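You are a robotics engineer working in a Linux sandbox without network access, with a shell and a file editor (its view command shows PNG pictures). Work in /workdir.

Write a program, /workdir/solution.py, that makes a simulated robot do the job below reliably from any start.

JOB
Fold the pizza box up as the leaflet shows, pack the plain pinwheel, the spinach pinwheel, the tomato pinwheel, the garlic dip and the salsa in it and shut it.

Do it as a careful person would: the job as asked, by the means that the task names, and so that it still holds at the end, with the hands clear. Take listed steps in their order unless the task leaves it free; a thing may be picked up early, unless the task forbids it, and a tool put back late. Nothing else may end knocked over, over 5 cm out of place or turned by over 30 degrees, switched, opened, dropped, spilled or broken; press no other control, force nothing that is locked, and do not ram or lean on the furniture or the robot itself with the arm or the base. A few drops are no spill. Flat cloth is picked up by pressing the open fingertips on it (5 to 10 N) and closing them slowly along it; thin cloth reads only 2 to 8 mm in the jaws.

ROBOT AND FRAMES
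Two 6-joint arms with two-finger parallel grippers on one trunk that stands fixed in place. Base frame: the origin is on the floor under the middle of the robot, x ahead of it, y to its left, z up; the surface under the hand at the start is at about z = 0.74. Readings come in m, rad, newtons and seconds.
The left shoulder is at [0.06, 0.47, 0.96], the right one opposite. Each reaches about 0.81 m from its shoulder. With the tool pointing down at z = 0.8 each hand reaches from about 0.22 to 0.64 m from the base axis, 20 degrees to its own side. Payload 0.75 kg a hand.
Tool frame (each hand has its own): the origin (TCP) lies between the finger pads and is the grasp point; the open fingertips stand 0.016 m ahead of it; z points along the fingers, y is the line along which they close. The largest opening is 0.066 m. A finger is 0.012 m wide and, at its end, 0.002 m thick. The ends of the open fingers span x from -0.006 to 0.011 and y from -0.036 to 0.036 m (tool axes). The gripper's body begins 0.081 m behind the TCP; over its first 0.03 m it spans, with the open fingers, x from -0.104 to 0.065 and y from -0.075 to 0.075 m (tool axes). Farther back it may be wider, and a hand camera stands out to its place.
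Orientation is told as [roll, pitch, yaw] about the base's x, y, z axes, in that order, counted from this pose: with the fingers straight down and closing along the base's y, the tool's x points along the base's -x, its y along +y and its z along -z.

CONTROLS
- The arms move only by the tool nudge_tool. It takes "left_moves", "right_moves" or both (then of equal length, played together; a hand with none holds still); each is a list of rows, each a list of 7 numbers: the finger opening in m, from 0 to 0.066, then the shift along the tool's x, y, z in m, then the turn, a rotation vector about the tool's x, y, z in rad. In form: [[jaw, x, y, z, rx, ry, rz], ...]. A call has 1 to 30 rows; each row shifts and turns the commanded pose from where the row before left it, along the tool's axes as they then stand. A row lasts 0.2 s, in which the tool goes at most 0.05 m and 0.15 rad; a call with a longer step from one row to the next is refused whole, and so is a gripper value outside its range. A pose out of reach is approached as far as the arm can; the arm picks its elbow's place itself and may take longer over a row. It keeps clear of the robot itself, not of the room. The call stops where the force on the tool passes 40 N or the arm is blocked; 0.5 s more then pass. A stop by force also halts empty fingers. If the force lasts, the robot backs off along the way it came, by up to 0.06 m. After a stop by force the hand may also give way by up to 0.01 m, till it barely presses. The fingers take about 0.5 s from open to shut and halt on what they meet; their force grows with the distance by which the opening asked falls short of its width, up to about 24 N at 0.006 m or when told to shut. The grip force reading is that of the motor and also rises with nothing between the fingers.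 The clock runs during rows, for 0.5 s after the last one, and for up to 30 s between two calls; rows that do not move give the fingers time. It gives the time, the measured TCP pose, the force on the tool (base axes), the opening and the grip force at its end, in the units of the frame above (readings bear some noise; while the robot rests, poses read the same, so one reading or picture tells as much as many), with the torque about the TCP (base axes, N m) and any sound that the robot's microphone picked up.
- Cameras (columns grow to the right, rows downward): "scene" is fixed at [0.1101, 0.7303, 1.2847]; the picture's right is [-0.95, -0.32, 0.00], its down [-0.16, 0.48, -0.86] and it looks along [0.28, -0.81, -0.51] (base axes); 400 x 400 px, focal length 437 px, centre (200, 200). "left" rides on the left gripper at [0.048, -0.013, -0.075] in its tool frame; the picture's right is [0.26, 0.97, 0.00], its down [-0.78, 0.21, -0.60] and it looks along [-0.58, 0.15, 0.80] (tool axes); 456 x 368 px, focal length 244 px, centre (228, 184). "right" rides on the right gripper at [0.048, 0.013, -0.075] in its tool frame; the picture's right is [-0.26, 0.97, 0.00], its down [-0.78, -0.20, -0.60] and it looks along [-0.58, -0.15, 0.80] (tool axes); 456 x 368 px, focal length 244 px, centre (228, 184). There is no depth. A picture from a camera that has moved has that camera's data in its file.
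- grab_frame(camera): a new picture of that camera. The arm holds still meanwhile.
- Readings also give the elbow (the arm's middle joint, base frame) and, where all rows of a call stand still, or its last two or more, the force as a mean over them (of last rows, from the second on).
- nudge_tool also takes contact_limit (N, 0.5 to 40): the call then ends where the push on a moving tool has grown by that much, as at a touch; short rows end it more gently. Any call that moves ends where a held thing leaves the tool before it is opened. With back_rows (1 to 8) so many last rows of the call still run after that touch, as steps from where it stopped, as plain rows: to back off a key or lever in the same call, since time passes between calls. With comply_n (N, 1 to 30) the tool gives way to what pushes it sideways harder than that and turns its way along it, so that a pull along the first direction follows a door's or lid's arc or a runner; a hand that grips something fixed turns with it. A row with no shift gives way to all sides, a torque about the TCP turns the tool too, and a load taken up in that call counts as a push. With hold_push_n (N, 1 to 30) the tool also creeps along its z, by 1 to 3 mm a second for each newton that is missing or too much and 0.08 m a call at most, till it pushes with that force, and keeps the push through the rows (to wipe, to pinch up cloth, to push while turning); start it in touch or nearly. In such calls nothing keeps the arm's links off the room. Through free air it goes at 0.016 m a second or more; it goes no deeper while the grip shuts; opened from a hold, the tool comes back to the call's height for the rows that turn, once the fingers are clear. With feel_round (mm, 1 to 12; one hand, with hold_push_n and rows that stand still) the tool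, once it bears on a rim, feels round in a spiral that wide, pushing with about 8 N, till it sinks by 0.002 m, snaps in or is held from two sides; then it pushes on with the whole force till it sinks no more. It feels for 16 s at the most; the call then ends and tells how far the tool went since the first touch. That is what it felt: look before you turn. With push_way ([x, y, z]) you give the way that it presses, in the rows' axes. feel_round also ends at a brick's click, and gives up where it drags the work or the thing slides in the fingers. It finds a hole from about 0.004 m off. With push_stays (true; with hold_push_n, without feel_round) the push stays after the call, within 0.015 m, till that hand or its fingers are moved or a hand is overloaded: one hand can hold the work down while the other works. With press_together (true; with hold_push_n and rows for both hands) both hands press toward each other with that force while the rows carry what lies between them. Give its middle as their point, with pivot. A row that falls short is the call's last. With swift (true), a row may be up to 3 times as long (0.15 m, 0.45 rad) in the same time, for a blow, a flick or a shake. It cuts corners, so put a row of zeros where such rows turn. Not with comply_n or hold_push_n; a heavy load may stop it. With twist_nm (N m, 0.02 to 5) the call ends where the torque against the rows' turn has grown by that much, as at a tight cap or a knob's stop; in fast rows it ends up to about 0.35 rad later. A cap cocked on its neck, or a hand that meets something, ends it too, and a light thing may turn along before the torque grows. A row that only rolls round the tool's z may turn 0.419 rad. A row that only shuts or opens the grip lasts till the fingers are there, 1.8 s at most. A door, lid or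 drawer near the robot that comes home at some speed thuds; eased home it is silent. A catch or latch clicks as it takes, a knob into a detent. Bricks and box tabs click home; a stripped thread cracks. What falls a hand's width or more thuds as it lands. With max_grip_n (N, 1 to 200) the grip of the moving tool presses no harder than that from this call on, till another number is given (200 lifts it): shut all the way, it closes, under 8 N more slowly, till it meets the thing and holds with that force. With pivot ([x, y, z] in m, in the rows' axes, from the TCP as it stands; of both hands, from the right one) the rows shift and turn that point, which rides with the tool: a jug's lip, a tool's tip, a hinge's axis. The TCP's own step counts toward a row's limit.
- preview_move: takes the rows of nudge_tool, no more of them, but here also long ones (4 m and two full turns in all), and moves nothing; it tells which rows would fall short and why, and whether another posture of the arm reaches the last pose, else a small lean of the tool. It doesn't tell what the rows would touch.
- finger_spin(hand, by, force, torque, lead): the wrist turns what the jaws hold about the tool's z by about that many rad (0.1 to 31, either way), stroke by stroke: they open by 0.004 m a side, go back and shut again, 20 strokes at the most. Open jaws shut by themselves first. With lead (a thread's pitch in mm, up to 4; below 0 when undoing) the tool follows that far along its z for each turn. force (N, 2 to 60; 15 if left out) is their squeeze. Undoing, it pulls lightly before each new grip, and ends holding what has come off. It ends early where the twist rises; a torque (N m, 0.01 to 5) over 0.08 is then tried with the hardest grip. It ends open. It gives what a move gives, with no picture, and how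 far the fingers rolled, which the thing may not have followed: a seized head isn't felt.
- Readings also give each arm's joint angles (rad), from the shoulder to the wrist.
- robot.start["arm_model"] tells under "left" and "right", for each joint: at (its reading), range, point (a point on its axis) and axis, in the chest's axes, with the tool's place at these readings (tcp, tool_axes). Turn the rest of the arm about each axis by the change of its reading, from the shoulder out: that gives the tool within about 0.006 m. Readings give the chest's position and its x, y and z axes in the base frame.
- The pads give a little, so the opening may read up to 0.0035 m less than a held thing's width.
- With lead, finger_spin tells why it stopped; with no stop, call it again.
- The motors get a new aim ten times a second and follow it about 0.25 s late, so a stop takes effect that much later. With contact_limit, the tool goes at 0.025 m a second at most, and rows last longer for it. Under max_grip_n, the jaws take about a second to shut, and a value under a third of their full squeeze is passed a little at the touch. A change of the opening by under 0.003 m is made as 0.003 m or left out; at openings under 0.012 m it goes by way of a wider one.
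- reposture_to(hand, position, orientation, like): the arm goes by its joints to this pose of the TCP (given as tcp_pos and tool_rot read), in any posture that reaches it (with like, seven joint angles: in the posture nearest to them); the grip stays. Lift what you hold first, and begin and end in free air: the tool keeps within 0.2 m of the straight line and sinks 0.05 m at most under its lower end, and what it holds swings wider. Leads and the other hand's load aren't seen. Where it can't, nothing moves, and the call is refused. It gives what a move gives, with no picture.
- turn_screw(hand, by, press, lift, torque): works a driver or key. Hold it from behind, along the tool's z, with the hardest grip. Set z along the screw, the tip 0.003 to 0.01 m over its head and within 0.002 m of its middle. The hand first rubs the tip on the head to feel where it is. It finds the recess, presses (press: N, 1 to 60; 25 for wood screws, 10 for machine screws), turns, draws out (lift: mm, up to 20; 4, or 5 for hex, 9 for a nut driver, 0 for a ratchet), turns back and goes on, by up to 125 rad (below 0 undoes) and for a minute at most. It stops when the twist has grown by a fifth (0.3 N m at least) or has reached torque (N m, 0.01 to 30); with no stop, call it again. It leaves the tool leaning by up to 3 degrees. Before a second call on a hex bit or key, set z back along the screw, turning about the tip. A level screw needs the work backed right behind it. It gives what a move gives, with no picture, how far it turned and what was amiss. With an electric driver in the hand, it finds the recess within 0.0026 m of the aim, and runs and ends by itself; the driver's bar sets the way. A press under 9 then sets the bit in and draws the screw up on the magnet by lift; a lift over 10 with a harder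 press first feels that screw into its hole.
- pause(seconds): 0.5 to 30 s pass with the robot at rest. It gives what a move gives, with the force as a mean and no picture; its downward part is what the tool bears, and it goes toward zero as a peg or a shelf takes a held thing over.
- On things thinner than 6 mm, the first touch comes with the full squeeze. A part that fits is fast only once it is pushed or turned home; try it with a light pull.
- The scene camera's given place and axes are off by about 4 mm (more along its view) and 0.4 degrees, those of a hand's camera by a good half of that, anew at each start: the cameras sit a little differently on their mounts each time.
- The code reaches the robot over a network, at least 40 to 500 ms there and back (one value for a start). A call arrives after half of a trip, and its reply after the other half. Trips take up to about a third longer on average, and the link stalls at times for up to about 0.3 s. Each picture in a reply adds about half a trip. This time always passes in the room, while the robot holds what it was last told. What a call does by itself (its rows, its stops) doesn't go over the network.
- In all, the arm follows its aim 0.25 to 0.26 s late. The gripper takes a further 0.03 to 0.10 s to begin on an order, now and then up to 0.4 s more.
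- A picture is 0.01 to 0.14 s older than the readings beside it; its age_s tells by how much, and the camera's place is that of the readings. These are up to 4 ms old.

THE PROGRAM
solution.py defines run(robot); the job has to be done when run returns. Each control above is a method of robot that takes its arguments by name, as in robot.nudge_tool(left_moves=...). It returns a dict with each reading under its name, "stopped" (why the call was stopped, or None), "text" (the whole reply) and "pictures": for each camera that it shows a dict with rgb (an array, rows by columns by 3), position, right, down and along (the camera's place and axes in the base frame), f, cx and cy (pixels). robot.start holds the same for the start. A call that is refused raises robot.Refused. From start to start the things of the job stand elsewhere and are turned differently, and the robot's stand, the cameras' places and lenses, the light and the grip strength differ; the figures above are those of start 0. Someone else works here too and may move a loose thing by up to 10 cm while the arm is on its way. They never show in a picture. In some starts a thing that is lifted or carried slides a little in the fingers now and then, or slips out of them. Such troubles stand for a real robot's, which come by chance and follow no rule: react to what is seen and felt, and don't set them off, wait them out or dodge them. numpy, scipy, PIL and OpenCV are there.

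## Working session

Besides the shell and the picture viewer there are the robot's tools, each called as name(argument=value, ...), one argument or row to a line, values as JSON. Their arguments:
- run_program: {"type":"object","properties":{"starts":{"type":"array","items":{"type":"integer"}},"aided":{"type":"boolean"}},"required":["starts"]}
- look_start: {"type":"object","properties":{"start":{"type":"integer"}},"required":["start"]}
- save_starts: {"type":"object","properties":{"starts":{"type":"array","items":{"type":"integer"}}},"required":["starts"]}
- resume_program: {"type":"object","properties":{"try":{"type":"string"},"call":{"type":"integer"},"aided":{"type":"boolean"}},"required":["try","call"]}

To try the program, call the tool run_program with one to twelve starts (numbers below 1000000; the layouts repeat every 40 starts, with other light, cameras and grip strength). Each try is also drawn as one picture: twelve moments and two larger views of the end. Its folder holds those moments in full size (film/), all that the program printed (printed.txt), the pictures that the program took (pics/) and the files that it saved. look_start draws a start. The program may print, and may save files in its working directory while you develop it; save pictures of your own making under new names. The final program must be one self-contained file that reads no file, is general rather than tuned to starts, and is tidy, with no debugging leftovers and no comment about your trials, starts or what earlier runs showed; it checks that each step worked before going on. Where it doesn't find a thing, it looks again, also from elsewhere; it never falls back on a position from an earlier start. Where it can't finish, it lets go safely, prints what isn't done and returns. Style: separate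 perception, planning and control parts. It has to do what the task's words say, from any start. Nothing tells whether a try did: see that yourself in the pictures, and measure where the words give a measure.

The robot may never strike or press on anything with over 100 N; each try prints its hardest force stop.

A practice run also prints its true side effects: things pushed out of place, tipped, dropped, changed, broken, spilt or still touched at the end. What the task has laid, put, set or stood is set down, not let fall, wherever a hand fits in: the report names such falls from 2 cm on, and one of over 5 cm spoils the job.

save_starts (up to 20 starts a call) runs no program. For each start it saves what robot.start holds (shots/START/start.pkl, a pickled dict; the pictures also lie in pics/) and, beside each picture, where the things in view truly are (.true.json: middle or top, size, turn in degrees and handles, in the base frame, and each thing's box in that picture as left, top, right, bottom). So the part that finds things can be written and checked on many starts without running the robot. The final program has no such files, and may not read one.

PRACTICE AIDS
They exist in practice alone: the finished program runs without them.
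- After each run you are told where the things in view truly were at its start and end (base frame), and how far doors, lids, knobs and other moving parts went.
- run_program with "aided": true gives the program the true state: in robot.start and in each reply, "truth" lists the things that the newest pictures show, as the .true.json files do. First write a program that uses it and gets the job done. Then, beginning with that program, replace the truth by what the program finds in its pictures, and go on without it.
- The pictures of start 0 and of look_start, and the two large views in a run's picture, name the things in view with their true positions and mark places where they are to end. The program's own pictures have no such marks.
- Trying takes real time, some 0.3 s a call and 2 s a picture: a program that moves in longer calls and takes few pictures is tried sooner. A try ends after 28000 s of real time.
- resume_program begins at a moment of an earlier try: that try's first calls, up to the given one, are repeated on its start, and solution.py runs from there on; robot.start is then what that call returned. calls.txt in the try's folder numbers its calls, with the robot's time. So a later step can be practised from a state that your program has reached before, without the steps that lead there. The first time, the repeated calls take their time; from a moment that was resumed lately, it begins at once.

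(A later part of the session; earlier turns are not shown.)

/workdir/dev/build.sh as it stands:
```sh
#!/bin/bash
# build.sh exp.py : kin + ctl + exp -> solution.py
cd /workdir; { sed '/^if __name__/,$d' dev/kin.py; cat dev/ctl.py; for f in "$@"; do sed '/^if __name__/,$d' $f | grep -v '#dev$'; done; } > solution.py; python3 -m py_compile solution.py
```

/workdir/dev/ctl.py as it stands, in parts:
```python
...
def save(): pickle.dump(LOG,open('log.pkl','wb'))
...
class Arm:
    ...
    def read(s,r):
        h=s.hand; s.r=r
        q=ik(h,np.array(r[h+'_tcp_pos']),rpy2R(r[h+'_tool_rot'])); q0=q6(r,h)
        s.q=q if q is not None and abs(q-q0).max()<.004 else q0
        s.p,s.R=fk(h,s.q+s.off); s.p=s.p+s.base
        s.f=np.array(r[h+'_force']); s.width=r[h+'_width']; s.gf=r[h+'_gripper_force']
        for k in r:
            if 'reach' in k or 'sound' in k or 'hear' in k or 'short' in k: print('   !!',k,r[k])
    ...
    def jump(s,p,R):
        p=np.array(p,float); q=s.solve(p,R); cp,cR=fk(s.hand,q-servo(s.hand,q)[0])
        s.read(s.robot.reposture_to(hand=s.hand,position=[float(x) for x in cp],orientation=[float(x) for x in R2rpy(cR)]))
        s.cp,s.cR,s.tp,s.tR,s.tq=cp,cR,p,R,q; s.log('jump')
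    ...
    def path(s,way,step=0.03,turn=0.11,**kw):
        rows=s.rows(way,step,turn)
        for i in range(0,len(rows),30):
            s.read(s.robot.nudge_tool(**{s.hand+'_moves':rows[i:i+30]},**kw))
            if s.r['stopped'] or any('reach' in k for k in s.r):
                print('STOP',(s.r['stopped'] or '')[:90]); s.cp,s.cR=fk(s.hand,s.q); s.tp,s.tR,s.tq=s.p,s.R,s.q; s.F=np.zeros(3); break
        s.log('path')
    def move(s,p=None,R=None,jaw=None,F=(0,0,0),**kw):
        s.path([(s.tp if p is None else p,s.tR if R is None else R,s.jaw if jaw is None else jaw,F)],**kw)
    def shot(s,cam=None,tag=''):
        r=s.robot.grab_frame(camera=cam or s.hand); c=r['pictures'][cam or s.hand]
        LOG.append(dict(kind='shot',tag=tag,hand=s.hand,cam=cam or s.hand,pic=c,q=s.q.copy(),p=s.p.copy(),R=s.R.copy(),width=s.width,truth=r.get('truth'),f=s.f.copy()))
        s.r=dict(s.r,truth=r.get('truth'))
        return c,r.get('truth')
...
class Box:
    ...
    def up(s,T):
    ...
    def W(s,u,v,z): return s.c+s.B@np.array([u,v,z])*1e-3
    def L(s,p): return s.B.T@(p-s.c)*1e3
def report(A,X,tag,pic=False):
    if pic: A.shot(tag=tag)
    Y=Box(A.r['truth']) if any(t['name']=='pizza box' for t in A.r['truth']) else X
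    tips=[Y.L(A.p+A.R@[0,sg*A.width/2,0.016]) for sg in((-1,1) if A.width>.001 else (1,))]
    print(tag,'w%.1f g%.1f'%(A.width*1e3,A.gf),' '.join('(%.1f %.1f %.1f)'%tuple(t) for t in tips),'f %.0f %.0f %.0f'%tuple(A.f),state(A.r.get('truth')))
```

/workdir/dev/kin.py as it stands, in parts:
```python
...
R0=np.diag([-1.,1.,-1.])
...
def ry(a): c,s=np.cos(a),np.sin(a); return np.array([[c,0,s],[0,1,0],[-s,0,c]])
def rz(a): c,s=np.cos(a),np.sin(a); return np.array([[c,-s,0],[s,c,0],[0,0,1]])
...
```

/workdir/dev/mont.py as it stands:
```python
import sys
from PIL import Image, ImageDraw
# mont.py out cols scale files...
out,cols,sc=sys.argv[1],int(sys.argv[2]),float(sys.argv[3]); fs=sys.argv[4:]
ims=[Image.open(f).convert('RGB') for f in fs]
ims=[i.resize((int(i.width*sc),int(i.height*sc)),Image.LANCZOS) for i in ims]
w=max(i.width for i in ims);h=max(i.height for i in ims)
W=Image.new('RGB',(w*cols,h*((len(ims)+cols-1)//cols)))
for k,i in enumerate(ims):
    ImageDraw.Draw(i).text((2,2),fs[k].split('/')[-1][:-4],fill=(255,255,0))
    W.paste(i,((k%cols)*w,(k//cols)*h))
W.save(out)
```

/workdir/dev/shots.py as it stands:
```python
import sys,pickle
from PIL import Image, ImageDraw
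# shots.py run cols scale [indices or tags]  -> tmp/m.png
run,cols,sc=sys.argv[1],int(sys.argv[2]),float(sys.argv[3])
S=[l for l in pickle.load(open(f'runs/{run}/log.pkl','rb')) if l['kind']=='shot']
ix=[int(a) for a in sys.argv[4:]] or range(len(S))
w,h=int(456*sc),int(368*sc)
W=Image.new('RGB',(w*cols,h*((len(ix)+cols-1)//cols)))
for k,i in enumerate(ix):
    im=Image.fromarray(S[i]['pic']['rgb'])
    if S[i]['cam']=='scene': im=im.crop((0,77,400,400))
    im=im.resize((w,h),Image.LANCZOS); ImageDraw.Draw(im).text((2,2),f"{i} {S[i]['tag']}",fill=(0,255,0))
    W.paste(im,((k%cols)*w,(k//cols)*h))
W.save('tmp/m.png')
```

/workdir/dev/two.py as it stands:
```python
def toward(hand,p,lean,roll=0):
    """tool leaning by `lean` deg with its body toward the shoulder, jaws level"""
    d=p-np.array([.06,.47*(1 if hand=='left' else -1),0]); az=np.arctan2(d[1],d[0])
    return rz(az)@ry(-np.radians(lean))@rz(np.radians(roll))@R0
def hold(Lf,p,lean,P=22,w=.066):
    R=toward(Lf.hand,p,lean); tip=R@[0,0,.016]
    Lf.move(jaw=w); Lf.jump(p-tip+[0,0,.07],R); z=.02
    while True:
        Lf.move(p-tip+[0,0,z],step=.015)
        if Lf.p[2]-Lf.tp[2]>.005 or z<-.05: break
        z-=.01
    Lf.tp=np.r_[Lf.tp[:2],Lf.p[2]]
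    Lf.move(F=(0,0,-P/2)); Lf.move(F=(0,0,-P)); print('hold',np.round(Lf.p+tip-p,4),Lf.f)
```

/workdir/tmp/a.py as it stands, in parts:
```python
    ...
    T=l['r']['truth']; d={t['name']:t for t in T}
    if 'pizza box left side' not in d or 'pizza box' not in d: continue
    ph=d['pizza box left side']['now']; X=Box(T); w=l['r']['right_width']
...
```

```bash
cd /workdir && cat dev/flatfit.py tmp/err2.py; cat runs/024_start9/printed.txt | tail -40; ls runs/024_start9 runs/024_start9/film
```

```text
import sys; sys.path.insert(0,'dev')
from kin import *
import pickle,cv2
from PIL import Image
from scipy.ndimage import map_coordinates, gaussian_filter
def expm(v): return Rot.from_rotvec(v).as_matrix()
HALF=np.array([(0,203),(34,203),(37,206),(68,206),(71,203),(92,203),(94.5,151),(None,None),(100.5,156.5),(134,156.5),(143.5,138),(143.5,98.5),(145.5,98.5),(145.5,-100.5),(143.5,-100.5),(143.5,-136.5),(134,-154.5),(100.5,-154.5),(None,None),(103,-162),(113,-172),(122,-185),(130.5,-201),(130.5,-322),(92.5,-337),(None,None),(86,-344),(75,-383),(0,-383)],float)/1000
CREASE=np.array([[(96.5,-95),(96.5,90)],[(-96.5,-95),(-96.5,90)],[(-90,-101.5),(90,-101.5)],[(-90,-150.5),(90,-150.5)],[(-85,-343),(85,-343)],[(92.5,-160),(92.5,-335)],[(-92.5,-160),(-92.5,-335)],[(-30,101.5),(30,101.5)]])/1000
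def samples(HALF=HALF):
    P=[];N=[];K=[]
    for sg in(1,-1):
        for a,b in zip(HALF[:-1],HALF[1:]):
            L=np.linalg.norm(b-a)
            if not L>0.008: continue
            t=(b-a)/L; n=np.array([-t[1],t[0]])
            for s in np.arange(0.003,L-0.002,0.004):
                P.append((a+t*s)*[sg,1]);N.append(n*[sg,1]);K.append(0)
    for a,b in CREASE:
        L=np.linalg.norm(b-a);t=(b-a)/L
        for s in np.arange(0,L,0.006): P.append(a+t*s);N.append([-t[1],t[0]]);K.append(1)
    P=np.array(P);N=np.array(N)
    return np.c_[P,np.zeros(len(P))],np.c_[N,np.zeros(len(N))],np.array(K)
def proj(P,o,Rc,c):
    D=(P-o)@Rc; return D[:,:2]/D[:,2:]*c['f']+[c['cx']-.5,c['cy']-.5],D[:,2]
def fit(c,c0,B,fmask,HALF=HALF,init=None):
    rgb=gaussian_filter(c['rgb'].astype(float),(.7,.7,0)); ch=(rgb[...,0]-rgb[...,2])/(rgb.sum(2)+30); lum=np.log(gaussian_filter(rgb.sum(2),.8)+10)
    o=np.array(c['position']);Rc=np.array([c['right'],c['down'],c['along']]).T; u,_,v=np.linalg.svd(Rc);Rc=u@v
    o0,R0_=o.copy(),Rc.copy()
    if init is not None: o,Rc=init
    P,N,K=samples(HALF); P=c0+P@B.T;N=N@B.T
    for W in ((30,30,20,14,8,6,4,4,4,3,3) if init is None else (5,4,3,3)):
        x,z=proj(P,o,Rc,c); x2,_=proj(P+N*1e-3,o,Rc,c); t=proj(P+np.cross(N,[0,0,1])*1e-3,o,Rc,c)[0]-x
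        n=np.c_[-t[:,1],t[:,0]];n/=np.linalg.norm(n,axis=1)[:,None];n*=np.sign((n*(x2-x)).sum(1))[:,None]
        s=np.arange(-W-1,W+1.01,.5); X=x[:,None]+n[:,None]*s[None,:,None]
        g=lambda im,o=1,cv=0:map_coordinates(im,[X[...,1],X[...,0]],order=o,cval=cv)
        bad=g(fmask,1,1)>0.01
        a=g(ch); sc=np.zeros_like(a); sc[:,2:-2]=(a[:,:-4]-a[:,4:])/0.03
        l=g(lum); s2=np.zeros_like(a); s2[:,4:-4]=(l[:,:-8]+l[:,8:]-2*l[:,4:-4])/0.03
        sc=np.where(K[:,None]==0,sc,s2 if W<=8 else 0); sc[bad]=0
        i=np.clip(sc.argmax(1),1,len(s)-2); r=np.arange(len(P)); y0,y1,y2=sc[r,i-1],sc[r,i],sc[r,i+1]
        d=s[i]+.25*(y0-y2)/np.minimum(y0-2*y1+y2,-1e-6)
        ok=(y1>1)&(z>0.03)&(y0>0)&(y2>0)&(abs(d)<W)
        J=np.zeros((len(P),6))
        for k in range(6):
            e=np.zeros(6);e[k]=1e-4
            J[:,k]=((proj(P,o+e[:3],expm(e[3:])@Rc,c)[0]-x)*n).sum(1)/1e-4
        pr=np.r_[o-o0,Rot.from_matrix(Rc@R0_.T).as_rotvec()]; Pw=np.diag(1/np.array([.015]*3+[.08]*3)**2)*(1 if W<=8 else W**2/10)
        e=np.zeros(6)
        for it in range(6):
            res=d-J@e; w=ok/(1+(res/(W/5))**2)*np.where(K==1,.4,1)
            H=J.T@(J*w[:,None])+Pw; e=np.linalg.solve(H,J.T@(w*d)-Pw@pr)
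        o=o+e[:3];Rc=expm(e[3:])@Rc
    global MEAS; MEAS=(P[ok],(x+n*d[:,None])[ok],n[ok],np.nonzero(ok)[0])
    return o,Rc,H,int((ok&(abs(res)<1)).sum()),np.median(abs(res[ok])) if ok.any() else 9
def load(run):
    L=pickle.load(open(run+'/log.pkl','rb')); S=[l for l in L if l['kind']=='shot']
    b=[t for s in S for t in s['truth'] if t['name']=='pizza box'][0]
    c0=np.array(b['centre']);c0[2]=0.7425
    piv={t['name']:t for s in S for t in s['truth'] if 'pivot' in t}
    f=np.array(piv['pizza box inner wall']['handles'][0])-piv['pizza box lid flap']['handles'][0]
    B=rz(np.arctan2(f[1],f[0])-np.pi/2)
    m=np.max([s['pic']['rgb'].max(2) for s in S],0)<75
    fmask=cv2.dilate(m.astype('u1'),np.ones((9,9),'u1')).astype(float)
    return L,S,c0,B,fmask
if __name__=='__main__':
    res=0.0004
    V,U=np.meshgrid(np.arange(-0.40,0.22,res),np.arange(-0.16,0.16,res))
    acc=np.zeros(U.shape+(3,));wt=np.zeros(U.shape)
    for st in (0,3,9):
        L,S,c0,B,fmask=load(f'runs/005_start{st}')
        P=(c0+np.stack([U,V,0*U],-1)@B.T).reshape(-1,3)
        out=[]
        for s in S:
            c=s['pic'];o,Rc,H,n,med=fit(c,c0,B,fmask); s['meas']=MEAS; out.append((s,o,Rc,H,n,med))
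            Rr=np.array([c['right'],c['down'],c['along']]).T
            if 0: print(n,round(med,2),np.round((o-c['position'])*1e3,1),np.round(np.degrees(Rot.from_matrix(Rc@Rr.T).as_rotvec()),1),s['q'])
            if n>80 and med<0.5:
                x,z=proj(P,o,Rc,c); x[z<.02]=-9; x=x.reshape(U.shape+(2,)).astype('f4')
                im=cv2.remap(c['rgb'],x,None,cv2.INTER_CUBIC); D=P-o
                w=cv2.remap(1-fmask,x,None,cv2.INTER_LINEAR)*((abs(D[:,2])/np.linalg.norm(D,axis=1))**6/z**2).reshape(U.shape)
                acc+=im*w[...,None];wt+=w
        pickle.dump(out,open(f'tmp/fit{st}.pkl','wb'))
    acc=acc+acc[::-1];wt=wt+wt[::-1]
    im=(acc/(wt[...,None]+1e-9)).astype('u1')[400:]
    np.save('tmp/mean.npy',im)
    im=np.vstack([cv2.resize(im[:,:800],None,fx=2,fy=2,interpolation=cv2.INTER_CUBIC),cv2.resize(im[:,750:1550],None,fx=2,fy=2,interpolation=cv2.INTER_CUBIC)])
    for k,v0 in enumerate((-400,-100)):
        for v in range(v0,v0+320,10):
            for u in range(0,160,10): cv2.circle(im,((v-v0)*5,u*5+k*800),2 if (u%50==0 and v%50==0) else 1,(0,0,255),-1)
            if v%50==0: cv2.putText(im,str(v),((v-v0)*5,k*800+15),0,.5,(0,0,255))
    Image.fromarray(im).save('tmp/m.png')
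import sys; sys.path.insert(0,'dev')
from flatfit import *
from scipy.optimize import least_squares
np.set_printoptions(precision=2,suppress=True,linewidth=170)
def grav(q):
    p,R,ax,pts=fk('right',q,True)
    ms=[(0.8,(pts[1]+pts[2])/2,2),(0.6,(pts[2]+pts[4])/2,4),(0.8,pts[4]+R[:,2]*0.08,6)]
    t=np.zeros(6)
    for m,c,n in ms:
        for j in range(n): t[j]+=ax[j]@np.cross(c-pts[j],[0,0,-9.81*m])
    return t
K=samples()[2]
for st in (0,3,9):
    D=[d for d in pickle.load(open(f'tmp/fit{st}.pkl','rb')) if d[4]>90 and d[5]<0.5]
    pre=[]
    for s,o,Rc,H,n,med in D:
        c=s['pic']; q=s['q']; p,R=fk('right',q);Rr=np.array([c['right'],c['down'],c['along']]).T
        pre.append((q,R.T@(c['position']-p),R.T@Rr,grav(q),np.tanh(jac('right',q)[:3].T@s['f']/0.3),s['meas'],c))
    def res(x,mode,raw=False):
        out=[]
        for q,po,Ro,g,bl,(P,X,n,ix),c in pre:
            dq=x[:6].copy()
            if 'g' in mode: dq+=x[12:18]*g*.1
            if 'b' in mode: dq+=x[18:24]*bl
            p2,R2=fk('right',q+dq)
            o=p2+R2@(po+x[6:9])+(x[24:27] if 'o' in mode else 0);Rc=R2@expm(x[9:12])@Ro
            if 'z' in mode: Rc=rz(x[31])@Rc; o=rz(x[31])@(o-[.35,-.2,0])+[.35,-.2,0]
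            Dd=(P-o)@Rc; u=Dd[:,:2]/Dd[:,2:]
            if 'l' in mode: u=u*(1+x[27]+x[28]*(u**2).sum(1))[:,None]+x[29:31]
            out.append(((u*c['f']+[c['cx']-.5,c['cy']-.5]-X)*n).sum(1)*np.where(K[ix]==1,.5,1))
        if raw: return np.concatenate(out)
        return np.r_[np.concatenate(out),x[:6]/.05,x[6:9]/.002,x[9:12]/.005,x[12:18]/.2,x[18:24]/.02,x[24:27]/.005,x[27:]/.05]
    for mode in ('','oz','l','loz','gloz','gbloz'):
        r=least_squares(res,np.zeros(32),args=(mode,),loss='soft_l1',x_scale=.01,ftol=1e-4)
        x=r.x;e=res(x,mode,True)
        print(st,mode,round(r.cost),'med %.2f'%np.median(abs(e)),'off',np.degrees(x[:6]),'cam',x[6:9]*1e3,np.degrees(x[9:12]),'lens',x[27:31]*100,'base',x[24:27]*1e3,np.degrees(x[31:]))
        if 'g' in mode: print('        g',np.degrees(x[12:18]*.1),'bl',np.degrees(x[18:24]))
trial 24 4 -1.5
close w65.8 g4.3 (35.6 -386.4 -1.3) (35.9 -320.6 0.6) f -1 -2 21 box 393 -234 742 -15d 
 3.9/4/65.8 1.0/0/56.3 1.0/1/45.7
end w45.7 g1.3 (35.9 -366.9 3.2) (36.2 -321.3 0.7) f 4 1 11 box 393 -238 742 -16d FLAP=1.0 
trial 24 6 -1.5
close w64.3 g4.2 (37.4 -386.1 -1.1) (37.8 -321.8 0.5) f 3 -5 18 box 392 -238 742 -16d FLAP=1.3 
 4.8/4/64.3 7.0/4/64.0 9.1/7/63.8 0.0/0/52.5 0.0/0/36.0
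end w36.0 g0.0 (36.5 -359.3 4.6) (36.8 -323.5 0.9) f 3 -1 5 box 391 -244 742 -16d 
trial 24 9 -1.5
close w64.8 g7.0 (38.1 -386.7 -1.4) (38.2 -321.9 0.2) f -1 -4 20 box 391 -243 742 -16d 
 3.8/6/64.8 6.1/7/64.5 8.0/6/64.5 0.3/1/50.5 0.3/0/39.3
end w39.3 g0.0 (36.9 -361.5 5.1) (37.4 -322.4 0.9) f 4 -1 6 box 390 -249 742 -17d 
trial 26 12 -1.5
close w65.5 g9.3 (37.1 -386.6 -1.3) (37.1 -321.1 0.4) f 0 -6 25 box 389 -247 742 -17d 
 4.1/10/65.5 6.7/10/65.3 8.4/10/65.3 0.1/0/52.5 0.1/1/38.5
end w38.5 g0.7 (36.6 -359.5 4.7) (37.1 -321.2 0.7) f 4 1 10 box 388 -252 742 -17d 
trial 28 15 -1.5
close w64.3 g12.7 (36.2 -386.5 -1.5) (36.5 -322.2 0.3) f 1 -4 17 box 388 -252 742 -17d 
 4.3/9/58.5 5.4/16/53.5 7.3/16/53.5 9.0/15/53.2 0.0/0/26.0
end w26.0 g0.1 (36.3 -366.3 3.2) (36.3 -340.5 0.4) f 3 -2 9 box 396 -249 742 -19d 
runs/024_start9:
calls.txt
film
film.png
log.pkl
pics
printed.txt
solution.py

runs/024_start9/film:
00_0s.png
01_5s.png
02_11s.png
03_22s.png
04_28s.png
05_33s.png
06_39s.png
07_46s.png
08_52s.png
09_63s.png
10_68s.png
11_68s.png
```

```bash
cd /workdir && cat > dev/e10.py <<'EOF'
def ang(A,name):
    return ([t['now'] for t in A.r['truth'] if t['name']=='pizza box '+name]+[np.nan])[0]
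def run(robot):
    A=Arm(robot,'right',9); Lf=Arm(robot,'left'); X=Box(robot.start['truth'])
    Lf.jump([0.25,0.7,1.05],R0)
    rep=lambda t,p=False: report(A,X,t,p)
    def lift(name,pt,out,P,g,steps,flip=1,l0=-2.,turn=.14):
        print('trial',P,g,l0); F=np.array([0,0,-P]); w0=.066
        def pose(z,lean,w):
            R=X.B@rz(np.radians(out))@ry(-np.radians(lean))@rz(flip*np.pi/2)@R0
            return X.W(pt[0],pt[1],z)-R@[0,flip*w/2,0.016],R
        A.move(jaw=w0); A.jump(*pose(60,l0,w0)); A.shot(); X.up(A.r['truth'])
        A.path([(*pose(15,l0,w0),w0),(*pose(8,l0,w0),w0),(*pose(2.7,l0,w0),w0),(*pose(2.7,l0,w0),w0,F/2),(*pose(2.7,l0,w0),w0,F)],step=.02)
        A.move(*pose(2.7,l0,w0-.005),jaw=0,F=F,max_grip_n=g); rep('close')
        w=A.width; o=''
        for a in steps:
            if a<0: A.read(robot.pause(seconds=-a))
            else: A.move(*pose(2.7,a,w),F=F*(1-a/90),turn=turn); last=a
            o+=' %s:%.1f/%.0f/%.1f'%(a,ang(A,name),A.gf,A.width*1e3)
            if A.width<w-.02: break
        print(o); rep('end')
        A.move(*pose(8,last,A.width),jaw=A.width+.003)
        A.move(*pose(70,20,.066),jaw=.066)
        return ang(A,name)
    try:
        A.jump(X.W(0,-100,200),R0); A.shot()
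        lift('left side',(83,-20),0,24,8,(2,-.5,-1,-2,-4,4,-.5,-1,-2,-4))
        lift('left side',(83,-20),0,24,8,(25,-1,-1))
        lift('lid flap',(40,-322),-90,24,8,(25,-1,-1))
    finally: save()
EOF
dev/build.sh dev/two.py dev/e10.py
```

```text
(no output)
```

run_program(
  starts=[9],
  aided=true,
)

```text
start 9: the program ran to its end; ended at 53 s after 36 calls; force stops 0; side effects: none; picture: runs/025_start9/film.png
truly, at the start (base frame, m): pizza box middle [0.393, -0.234, 0.741], turned 164.0 degrees; plain pinwheel middle [0.582, 0.172, 0.754], turned -85.0 degrees; pizza box inside top [0.393, -0.235, 0.743], turned 164.0 degrees; spinach pinwheel middle [0.497, 0.165, 0.754], turned -15.0 degrees; tomato pinwheel middle [0.413, 0.157, 0.754], turned 55.0 degrees; garlic dip middle [0.549, 0.087, 0.754], turned 95.0 degrees; salsa middle [0.46, 0.079, 0.754], turned 95.0 degrees; black serving tray middle [0.501, 0.124, 0.746], turned 95.0 degrees; pizza box right front ear middle [0.311, -0.079, 0.741], turned to -0.0 degrees (shut 90.0, open 0.0); pizza box inner wall middle [0.442, -0.059, 0.741], turned to 0.0 degrees (shut 90.0, open 0.0); pizza box right side middle [0.277, -0.201, 0.741], turned to 0.0 degrees (shut 90.0, open 0.0); pizza box wall top middle [0.435, -0.085, 0.741], turned to -0.0 degrees (shut 90.0, open 0.0); pizza box front wall middle [0.427, -0.112, 0.741], turned to -0.0 degrees (shut 90.0, open 0.0); small orange t-shirt middle [0.472, 0.368, 0.772], its own corners (two of the hem, then the upper outer ends) [[0.551, 0.373, 0.741], [0.479, 0.365, 0.741], [0.423, 0.467, 0.741], [0.527, 0.291, 0.741]], the middle of its top edge [0.388, 0.391, 0.745], 20% lying open; pizza box right back ear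 middle [0.243, -0.323, 0.741], turned to 0.0 degrees (shut 90.0, open 0.0); pizza box back wall middle [0.36, -0.355, 0.741], turned to -0.0 degrees (shut 90.0, open 0.0)
truly, at the end (base frame, m): pizza box middle [0.396, -0.235, 0.742], turned 161.0 degrees; plain pinwheel middle [0.582, 0.172, 0.754], turned -85.0 degrees; pizza box inside top [0.396, -0.237, 0.743], turned 161.0 degrees; spinach pinwheel middle [0.497, 0.165, 0.754], turned -15.0 degrees; tomato pinwheel middle [0.413, 0.157, 0.754], turned 55.0 degrees; garlic dip middle [0.549, 0.087, 0.754], turned 95.0 degrees; salsa middle [0.46, 0.079, 0.754], turned 95.0 degrees; pizza box lid flap middle [0.281, -0.58, 0.742], turned to 0.1 degrees (shut 90.0, open 0.0); pizza box lid middle [0.318, -0.469, 0.741], turned to 0.0 degrees (shut 90.0, open 0.0); pizza box left lid wing middle [0.422, -0.508, 0.742], turned to 0.0 degrees (shut 90.0, open 0.0); pizza box right lid wing middle [0.211, -0.437, 0.741], turned to -0.0 degrees (shut 90.0, open 0.0); pizza box back wall middle [0.356, -0.355, 0.742], turned to -0.0 degrees (shut 90.0, open 0.0); pizza box left back ear middle [0.471, -0.393, 0.742], turned to 0.0 degrees (shut 90.0, open 0.0); pizza box right back ear middle [0.242, -0.316, 0.742], turned to 0.0 degrees (shut 90.0, open 0.0); pizza box left side middle [0.511, -0.273, 0.742], turned to 0.3 degrees (shut 90.0, open 0.0); pizza box right side middle [0.281, -0.196, 0.742], turned to 0.0 degrees (shut 90.0, open 0.0)
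truly, parts that move: pizza box right front ear turns from 90 (shut) to 0 (open) degrees: -0 at the start, -0 to -0 on the way, -0 at the end; pizza box inner wall turns from 90 (shut) to 0 (open) degrees: 0 at the start, 0 to 0 on the way, -0 at the end; pizza box right side turns from 90 (shut) to 0 (open) degrees: 0 at the start, 0 to 0 on the way, 0 at the end; pizza box wall top turns from 90 (shut) to 0 (open) degrees: -0 at the start, -0 to -0 on the way, -0 at the end; pizza box front wall turns from 90 (shut) to 0 (open) degrees: -0 at the start, -0 to 0.1 on the way, 0.1 at the end; pizza box right back ear turns from 90 (shut) to 0 (open) degrees: 0 at the start, 0 to 0 on the way, 0 at the end; pizza box back wall turns from 90 (shut) to 0 (open) degrees: -0 at the start, -0 to -0 on the way, -0 at the end; pizza box left front ear turns from 90 (shut) to 0 (open) degrees: -0 at the start, -0 to -0 on the way, 0 at the end
trial 24 8 -2.0
close w62.2 g6.0 (144.0 -19.0 1.1) (81.8 -19.1 2.9) f 10 3 15 box 394 -234 741 -16d 
 2:4.5/6/62.2 -0.5:4.9/6/62.0 -1:4.9/6/62.0 -2:4.9/6/62.0 -4:4.9/6/62.0 4:7.0/6/62.0 -0.5:7.0/6/62.0 -1:7.0/6/62.0 -2:7.0/6/62.0 -4:7.0/6/62.0
end w62.0 g5.5 (143.8 -19.3 6.8) (81.9 -19.3 2.7) f 6 2 14 box 393 -233 741 -16d LS=7.0 
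trial 24 8 -2.0
close w61.0 g9.0 (144.0 -19.5 0.6) (83.0 -19.7 2.5) f 11 3 13 box 392 -234 741 -16d 
 25:0.3/0/32.0
end w32.0 g0.0 (113.9 -21.3 15.4) (84.3 -20.0 3.1) f 2 2 8 box 391 -233 741 -17d 
trial 24 8 -2.0
close w64.3 g9.7 (37.4 -386.4 -2.0) (37.5 -322.2 0.1) f 0 -4 17 box 390 -233 742 -17d 
 25:0.1/0/40.5
end w40.5 g0.0 (37.0 -360.0 16.7) (37.8 -322.6 1.2) f -3 -0 7 box 397 -235 742 -18d
```

```bash
cd /workdir && python3 - <<'EOF'
s=open('dev/e10.py').read()
s=s.replace("""            o+=' %s:%.1f/%.0f/%.1f'%(a,ang(A,name),A.gf,A.width*1e3)
""","""            Y=X.L(A.p+A.R@[0,-flip*A.width/2,0.016]); Z=X.L(A.p+A.R@[0,flip*A.width/2,0.016])
            print('%.1f ang %.1f gf %.1f w %.1f B %.1f %.1f %.1f A %.1f %.1f %.1f'%(a,ang(A,name),A.gf,A.width*1e3,*Y,*Z),np.round(X.B.T@A.f),np.round(X.B.T@A.r['right_moment'],2)); A.shot()
""").replace("print(o); ","")
s=s[:s.index("        lift('left side'")]+"""        lift('left side',(83,-20),0,26,12,np.arange(2,14,.7),l0=-2.2)
    finally: save()
"""
open('dev/e10.py','w').write(s)
EOF
dev/build.sh dev/two.py dev/e10.py
```

```text
(no output)
```

run_program(
  starts=[9],
  aided=true,
)

```text
start 9: the program ran to its end; ended at 29 s after 38 calls; force stops 0; side effects: none; picture: runs/026_start9/film.png
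truly, at the start (base frame, m): pizza box middle [0.393, -0.234, 0.741], turned 164.0 degrees; plain pinwheel middle [0.582, 0.172, 0.754], turned -85.0 degrees; pizza box inside top [0.393, -0.235, 0.743], turned 164.0 degrees; spinach pinwheel middle [0.497, 0.165, 0.754], turned -15.0 degrees; tomato pinwheel middle [0.413, 0.157, 0.754], turned 55.0 degrees; garlic dip middle [0.549, 0.087, 0.754], turned 95.0 degrees; salsa middle [0.46, 0.079, 0.754], turned 95.0 degrees; black serving tray middle [0.501, 0.124, 0.746], turned 95.0 degrees; pizza box right front ear middle [0.311, -0.079, 0.741], turned to -0.0 degrees (shut 90.0, open 0.0); pizza box inner wall middle [0.442, -0.059, 0.741], turned to 0.0 degrees (shut 90.0, open 0.0); pizza box right side middle [0.277, -0.201, 0.741], turned to 0.0 degrees (shut 90.0, open 0.0); pizza box wall top middle [0.435, -0.085, 0.741], turned to -0.0 degrees (shut 90.0, open 0.0); pizza box front wall middle [0.427, -0.112, 0.741], turned to -0.0 degrees (shut 90.0, open 0.0); small orange t-shirt middle [0.472, 0.368, 0.772], its own corners (two of the hem, then the upper outer ends) [[0.551, 0.373, 0.741], [0.479, 0.365, 0.741], [0.423, 0.467, 0.741], [0.527, 0.291, 0.741]], the middle of its top edge [0.388, 0.391, 0.745], 20% lying open; pizza box right back ear middle [0.243, -0.323, 0.741], turned to 0.0 degrees (shut 90.0, open 0.0); pizza box back wall middle [0.36, -0.355, 0.741], turned to -0.0 degrees (shut 90.0, open 0.0)
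truly, at the end (base frame, m): pizza box middle [0.392, -0.233, 0.742], turned 163.0 degrees; plain pinwheel middle [0.582, 0.172, 0.754], turned -85.0 degrees; pizza box inside top [0.392, -0.235, 0.743], turned 163.0 degrees; spinach pinwheel middle [0.497, 0.165, 0.754], turned -15.0 degrees; tomato pinwheel middle [0.413, 0.157, 0.754], turned 55.0 degrees; garlic dip middle [0.549, 0.087, 0.754], turned 95.0 degrees; salsa middle [0.46, 0.079, 0.754], turned 95.0 degrees; pizza box left side middle [0.508, -0.268, 0.742], turned to 0.0 degrees (shut 90.0, open 0.0); pizza box left back ear middle [0.472, -0.389, 0.742], turned to 0.0 degrees (shut 90.0, open 0.0); pizza box left front ear middle [0.545, -0.146, 0.742], turned to 0.0 degrees (shut 90.0, open 0.0); pizza box back wall middle [0.356, -0.354, 0.742], turned to -0.0 degrees (shut 90.0, open 0.0); pizza box front wall middle [0.429, -0.113, 0.742], turned to 0.1 degrees (shut 90.0, open 0.0); pizza box wall top middle [0.437, -0.086, 0.742], turned to 0.0 degrees (shut 90.0, open 0.0); pizza box inner wall middle [0.445, -0.06, 0.742], turned to 0.0 degrees (shut 90.0, open 0.0); pizza box right side middle [0.276, -0.199, 0.742], turned to 0.0 degrees (shut 90.0, open 0.0); pizza box left lid wing middle [0.427, -0.506, 0.742], turned to 0.0 degrees (shut 90.0, open 0.0)
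truly, parts that move: pizza box right front ear turns from 90 (shut) to 0 (open) degrees: -0 at the start, -0 to -0 on the way, -0 at the end; pizza box inner wall turns from 90 (shut) to 0 (open) degrees: 0 at the start, 0 to 0 on the way, 0 at the end; pizza box right side turns from 90 (shut) to 0 (open) degrees: 0 at the start, 0 to 0 on the way, 0 at the end; pizza box wall top turns from 90 (shut) to 0 (open) degrees: -0 at the start, -0 to -0 on the way, 0 at the end; pizza box front wall turns from 90 (shut) to 0 (open) degrees: -0 at the start, -0 to 0.1 on the way, 0.1 at the end; pizza box right back ear turns from 90 (shut) to 0 (open) degrees: 0 at the start, 0 to 0 on the way, 0 at the end; pizza box back wall turns from 90 (shut) to 0 (open) degrees: -0 at the start, -0 to -0 on the way, -0 at the end; pizza box left front ear turns from 90 (shut) to 0 (open) degrees: -0 at the start, -0 to -0 on the way, 0 at the end
trial 26 12 -2.2
close w61.5 g9.9 (143.5 -18.8 0.8) (82.0 -18.9 2.6) f 10 3 16 box 395 -234 741 -16d 
2.0 ang 4.9 gf 9.6 w 61.0 B 144.6 -18.6 4.8 A 83.6 -18.4 2.7 [ 9.  6. 14.] [0.01 0.57 0.16]
2.7 ang 5.5 gf 10.2 w 61.0 B 144.4 -18.7 5.3 A 83.5 -18.5 2.6 [ 9.  6. 15.] [0.06 0.66 0.19]
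3.4 ang 6.3 gf 10.0 w 61.0 B 144.4 -18.9 5.9 A 83.5 -18.6 2.7 [ 9.  6. 16.] [0.03 0.69 0.4 ]
4.1 ang 7.1 gf 9.8 w 60.2 B 143.2 -19.5 6.9 A 83.2 -18.9 2.7 [10.  6. 14.] [0.07 0.61 0.22]
4.8 ang 7.4 gf 9.2 w 60.2 B 143.1 -19.7 7.1 A 83.0 -19.0 2.7 [11.  6. 14.] [0.05 0.64 0.22]
5.5 ang 8.2 gf 9.5 w 60.2 B 142.9 -19.7 8.0 A 82.9 -18.9 2.9 [10.  7. 14.] [-0.08  0.65  0.16]
6.2 ang 8.4 gf 10.0 w 59.0 B 141.1 -20.8 8.6 A 82.4 -19.7 2.9 [11.  5. 13.] [0.1  0.45 0.14]
6.9 ang 8.9 gf 10.2 w 59.0 B 141.0 -20.8 9.1 A 82.3 -19.7 2.9 [10.  5. 13.] [-0.12  0.67  0.19]
7.6 ang 10.0 gf 9.5 w 59.0 B 140.6 -21.1 10.0 A 82.0 -19.9 2.9 [11.  7. 13.] [-0.09  0.63  0.2 ]
8.3 ang 10.6 gf 9.5 w 59.0 B 140.4 -21.1 10.6 A 81.9 -19.9 2.9 [ 9.  4. 13.] [0.08 0.51 0.21]
9.0 ang 11.2 gf 9.7 w 58.7 B 140.1 -21.3 11.0 A 81.9 -20.0 2.9 [10.  6. 13.] [-0.09  0.68  0.22]
9.7 ang 11.8 gf 9.5 w 58.7 B 139.8 -21.5 11.5 A 81.8 -20.0 2.9 [10.  6. 13.] [-0.13  0.63  0.2 ]
10.4 ang 0.0 gf 0.0 w 48.0 B 129.7 -21.7 10.3 A 82.3 -20.0 2.9 [ 2.  1. 14.] [ 0.14  0.29 -0.02]
11.1 ang 0.0 gf 0.6 w 33.0 B 116.8 -20.9 7.6 A 84.2 -19.9 2.7 [ 1.  1. 18.] [-0.08  0.5   0.04]
end w33.0 g0.6 (117.6 -19.4 7.6) (85.0 -19.1 2.7) f 1 0 18 box 393 -233 741 -17d
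```

```bash
cd /workdir && grep -l "^rot" runs/*/printed.txt; for r in $(grep -l "^rot" runs/*/printed.txt); do cat $r; done; python3 dev/shots.py 026_start9 3 1 2 9 13
```

```text
runs/023_start9/printed.txt
pinch w1.8 g33.1 (121.4 -100.9 24.0) (121.4 -99.1 24.0) f -2 -1 4 box 392 -226 741 -14d LBE=89.8 
rot w1.8 g33.4 (119.3 -100.7 25.6) (119.3 -98.9 25.6) f 11 2 -4 box 392 -226 741 -14d LBE=90.1 LS=4.6 
rot w1.8 g33.0 (117.2 -101.0 27.0) (117.2 -99.2 27.0) f 12 3 -6 box 391 -226 742 -14d LBE=89.9 LS=9.0 
rot w1.8 g33.1 (114.6 -101.4 28.5) (114.6 -99.6 28.5) f 11 2 -5 box 391 -226 741 -14d LBE=90.0 LS=13.4 
rot w1.8 g32.7 (112.9 -100.8 30.0) (112.9 -99.0 30.0) f 10 3 -6 box 391 -226 741 -15d LBE=90.2 LS=17.9 
rot w1.8 g32.9 (108.0 -101.2 32.0) (108.0 -99.4 32.0) f 9 2 -6 box 391 -226 742 -15d LBE=89.8 LS=26.7 
rot w1.8 g32.8 (103.1 -100.9 33.3) (103.1 -99.1 33.3) f 9 3 -6 box 390 -227 742 -15d LBE=90.2 LS=35.5 
rot w1.8 g33.1 (97.4 -101.3 33.6) (97.4 -99.5 33.6) f 9 3 -6 box 390 -227 742 -15d LBE=90.1 LS=44.5 
rot w1.8 g33.4 (91.5 -101.4 33.3) (91.5 -99.6 33.3) f 2 -1 4 box 390 -227 741 -15d LBE=90.0 LS=53.5 
open w19.8 g0.0 (89.0 -109.8 31.7) (88.9 -90.0 31.6) f -2 -2 2 box 390 -227 741 -15d LBE=80.2 LS=22.6 
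push w66.0 g0.7 (116.6 -21.4 42.5) (50.6 -22.7 44.8) f 13 3 -7 box 386 -229 742 -17d LS=67.0 LBE=72.7 
back w66.0 g0.6 (136.8 -16.4 28.6) (70.9 -18.1 28.2) f -7 -6 3 box 386 -229 741 -17d LS=36.9 LBE=72.7 
75 w66.0 g0.8 (118.9 -16.8 43.4) (52.9 -18.4 42.6) f 14 2 -4 box 386 -229 742 -17d LS=63.9 LBE=72.7 
g1 w66.0 g1.2 (118.7 -16.5 43.6) (52.7 -18.4 42.8) f 10 2 -4 box 385 -229 741 -17d LS=64.5 LBE=72.7 
g2 w62.5 g2.2 (117.6 -16.4 44.2) (55.1 -18.0 43.2) f 9 1 -5 box 385 -229 741 -17d LS=66.2 LBE=72.7 
g3 w62.5 g1.7 (117.5 -16.6 44.3) (55.0 -18.1 43.3) f 9 1 -5 box 385 -229 741 -17d LS=66.2 LBE=72.7 
g4 w50.0 g2.1 (111.8 -16.5 46.0) (61.9 -17.8 45.1) f 10 1 -3 box 385 -229 741 -17d LS=73.2 LBE=72.7 
g5 w40.8 g2.8 (107.3 -16.7 46.6) (66.5 -17.8 45.9) f 5 -1 -2 box 385 -229 741 -17d LS=78.9 LBE=72.7 
g6 w31.2 g2.0 (102.9 -16.5 46.7) (71.7 -17.3 46.0) f 5 -1 -1 box 385 -229 741 -17d LS=84.0 LBE=72.7 
open w66.0 g0.0 (132.3 -12.4 28.0) (66.4 -15.1 28.1) f -10 -4 2 box 385 -229 741 -17d LS=32.8 LBE=72.7 
```

View /workdir/tmp/m.png

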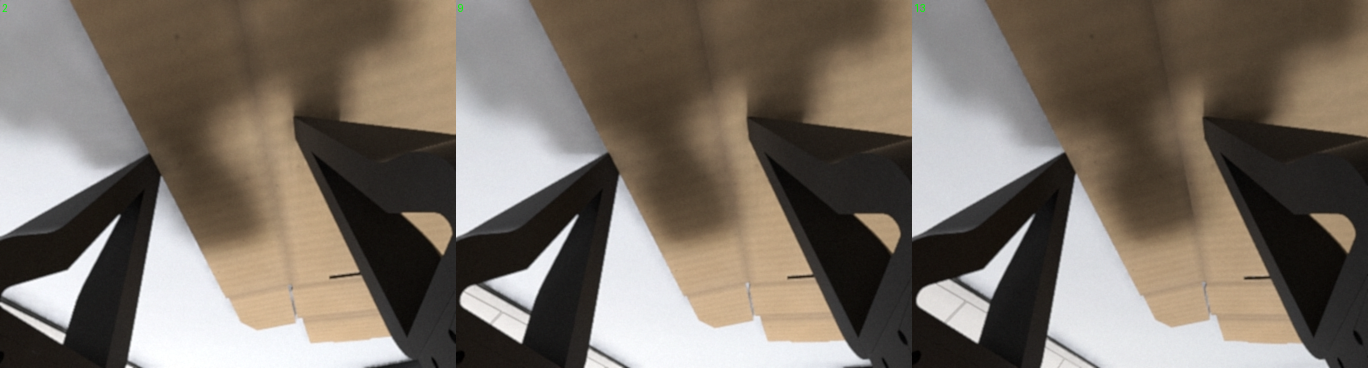

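```bash
cd /workdir
python3 dev/mont.py tmp/m.png 5 0.75 $(for i in $(seq 0 19); do echo shots/$i/pics/000_scene.png; done); python3 dev/mont.py tmp/m2.png 5 0.66 $(for i in $(seq 0 19); do echo shots/$i/pics/000_right.png; done)
```

```text
(no output)
```

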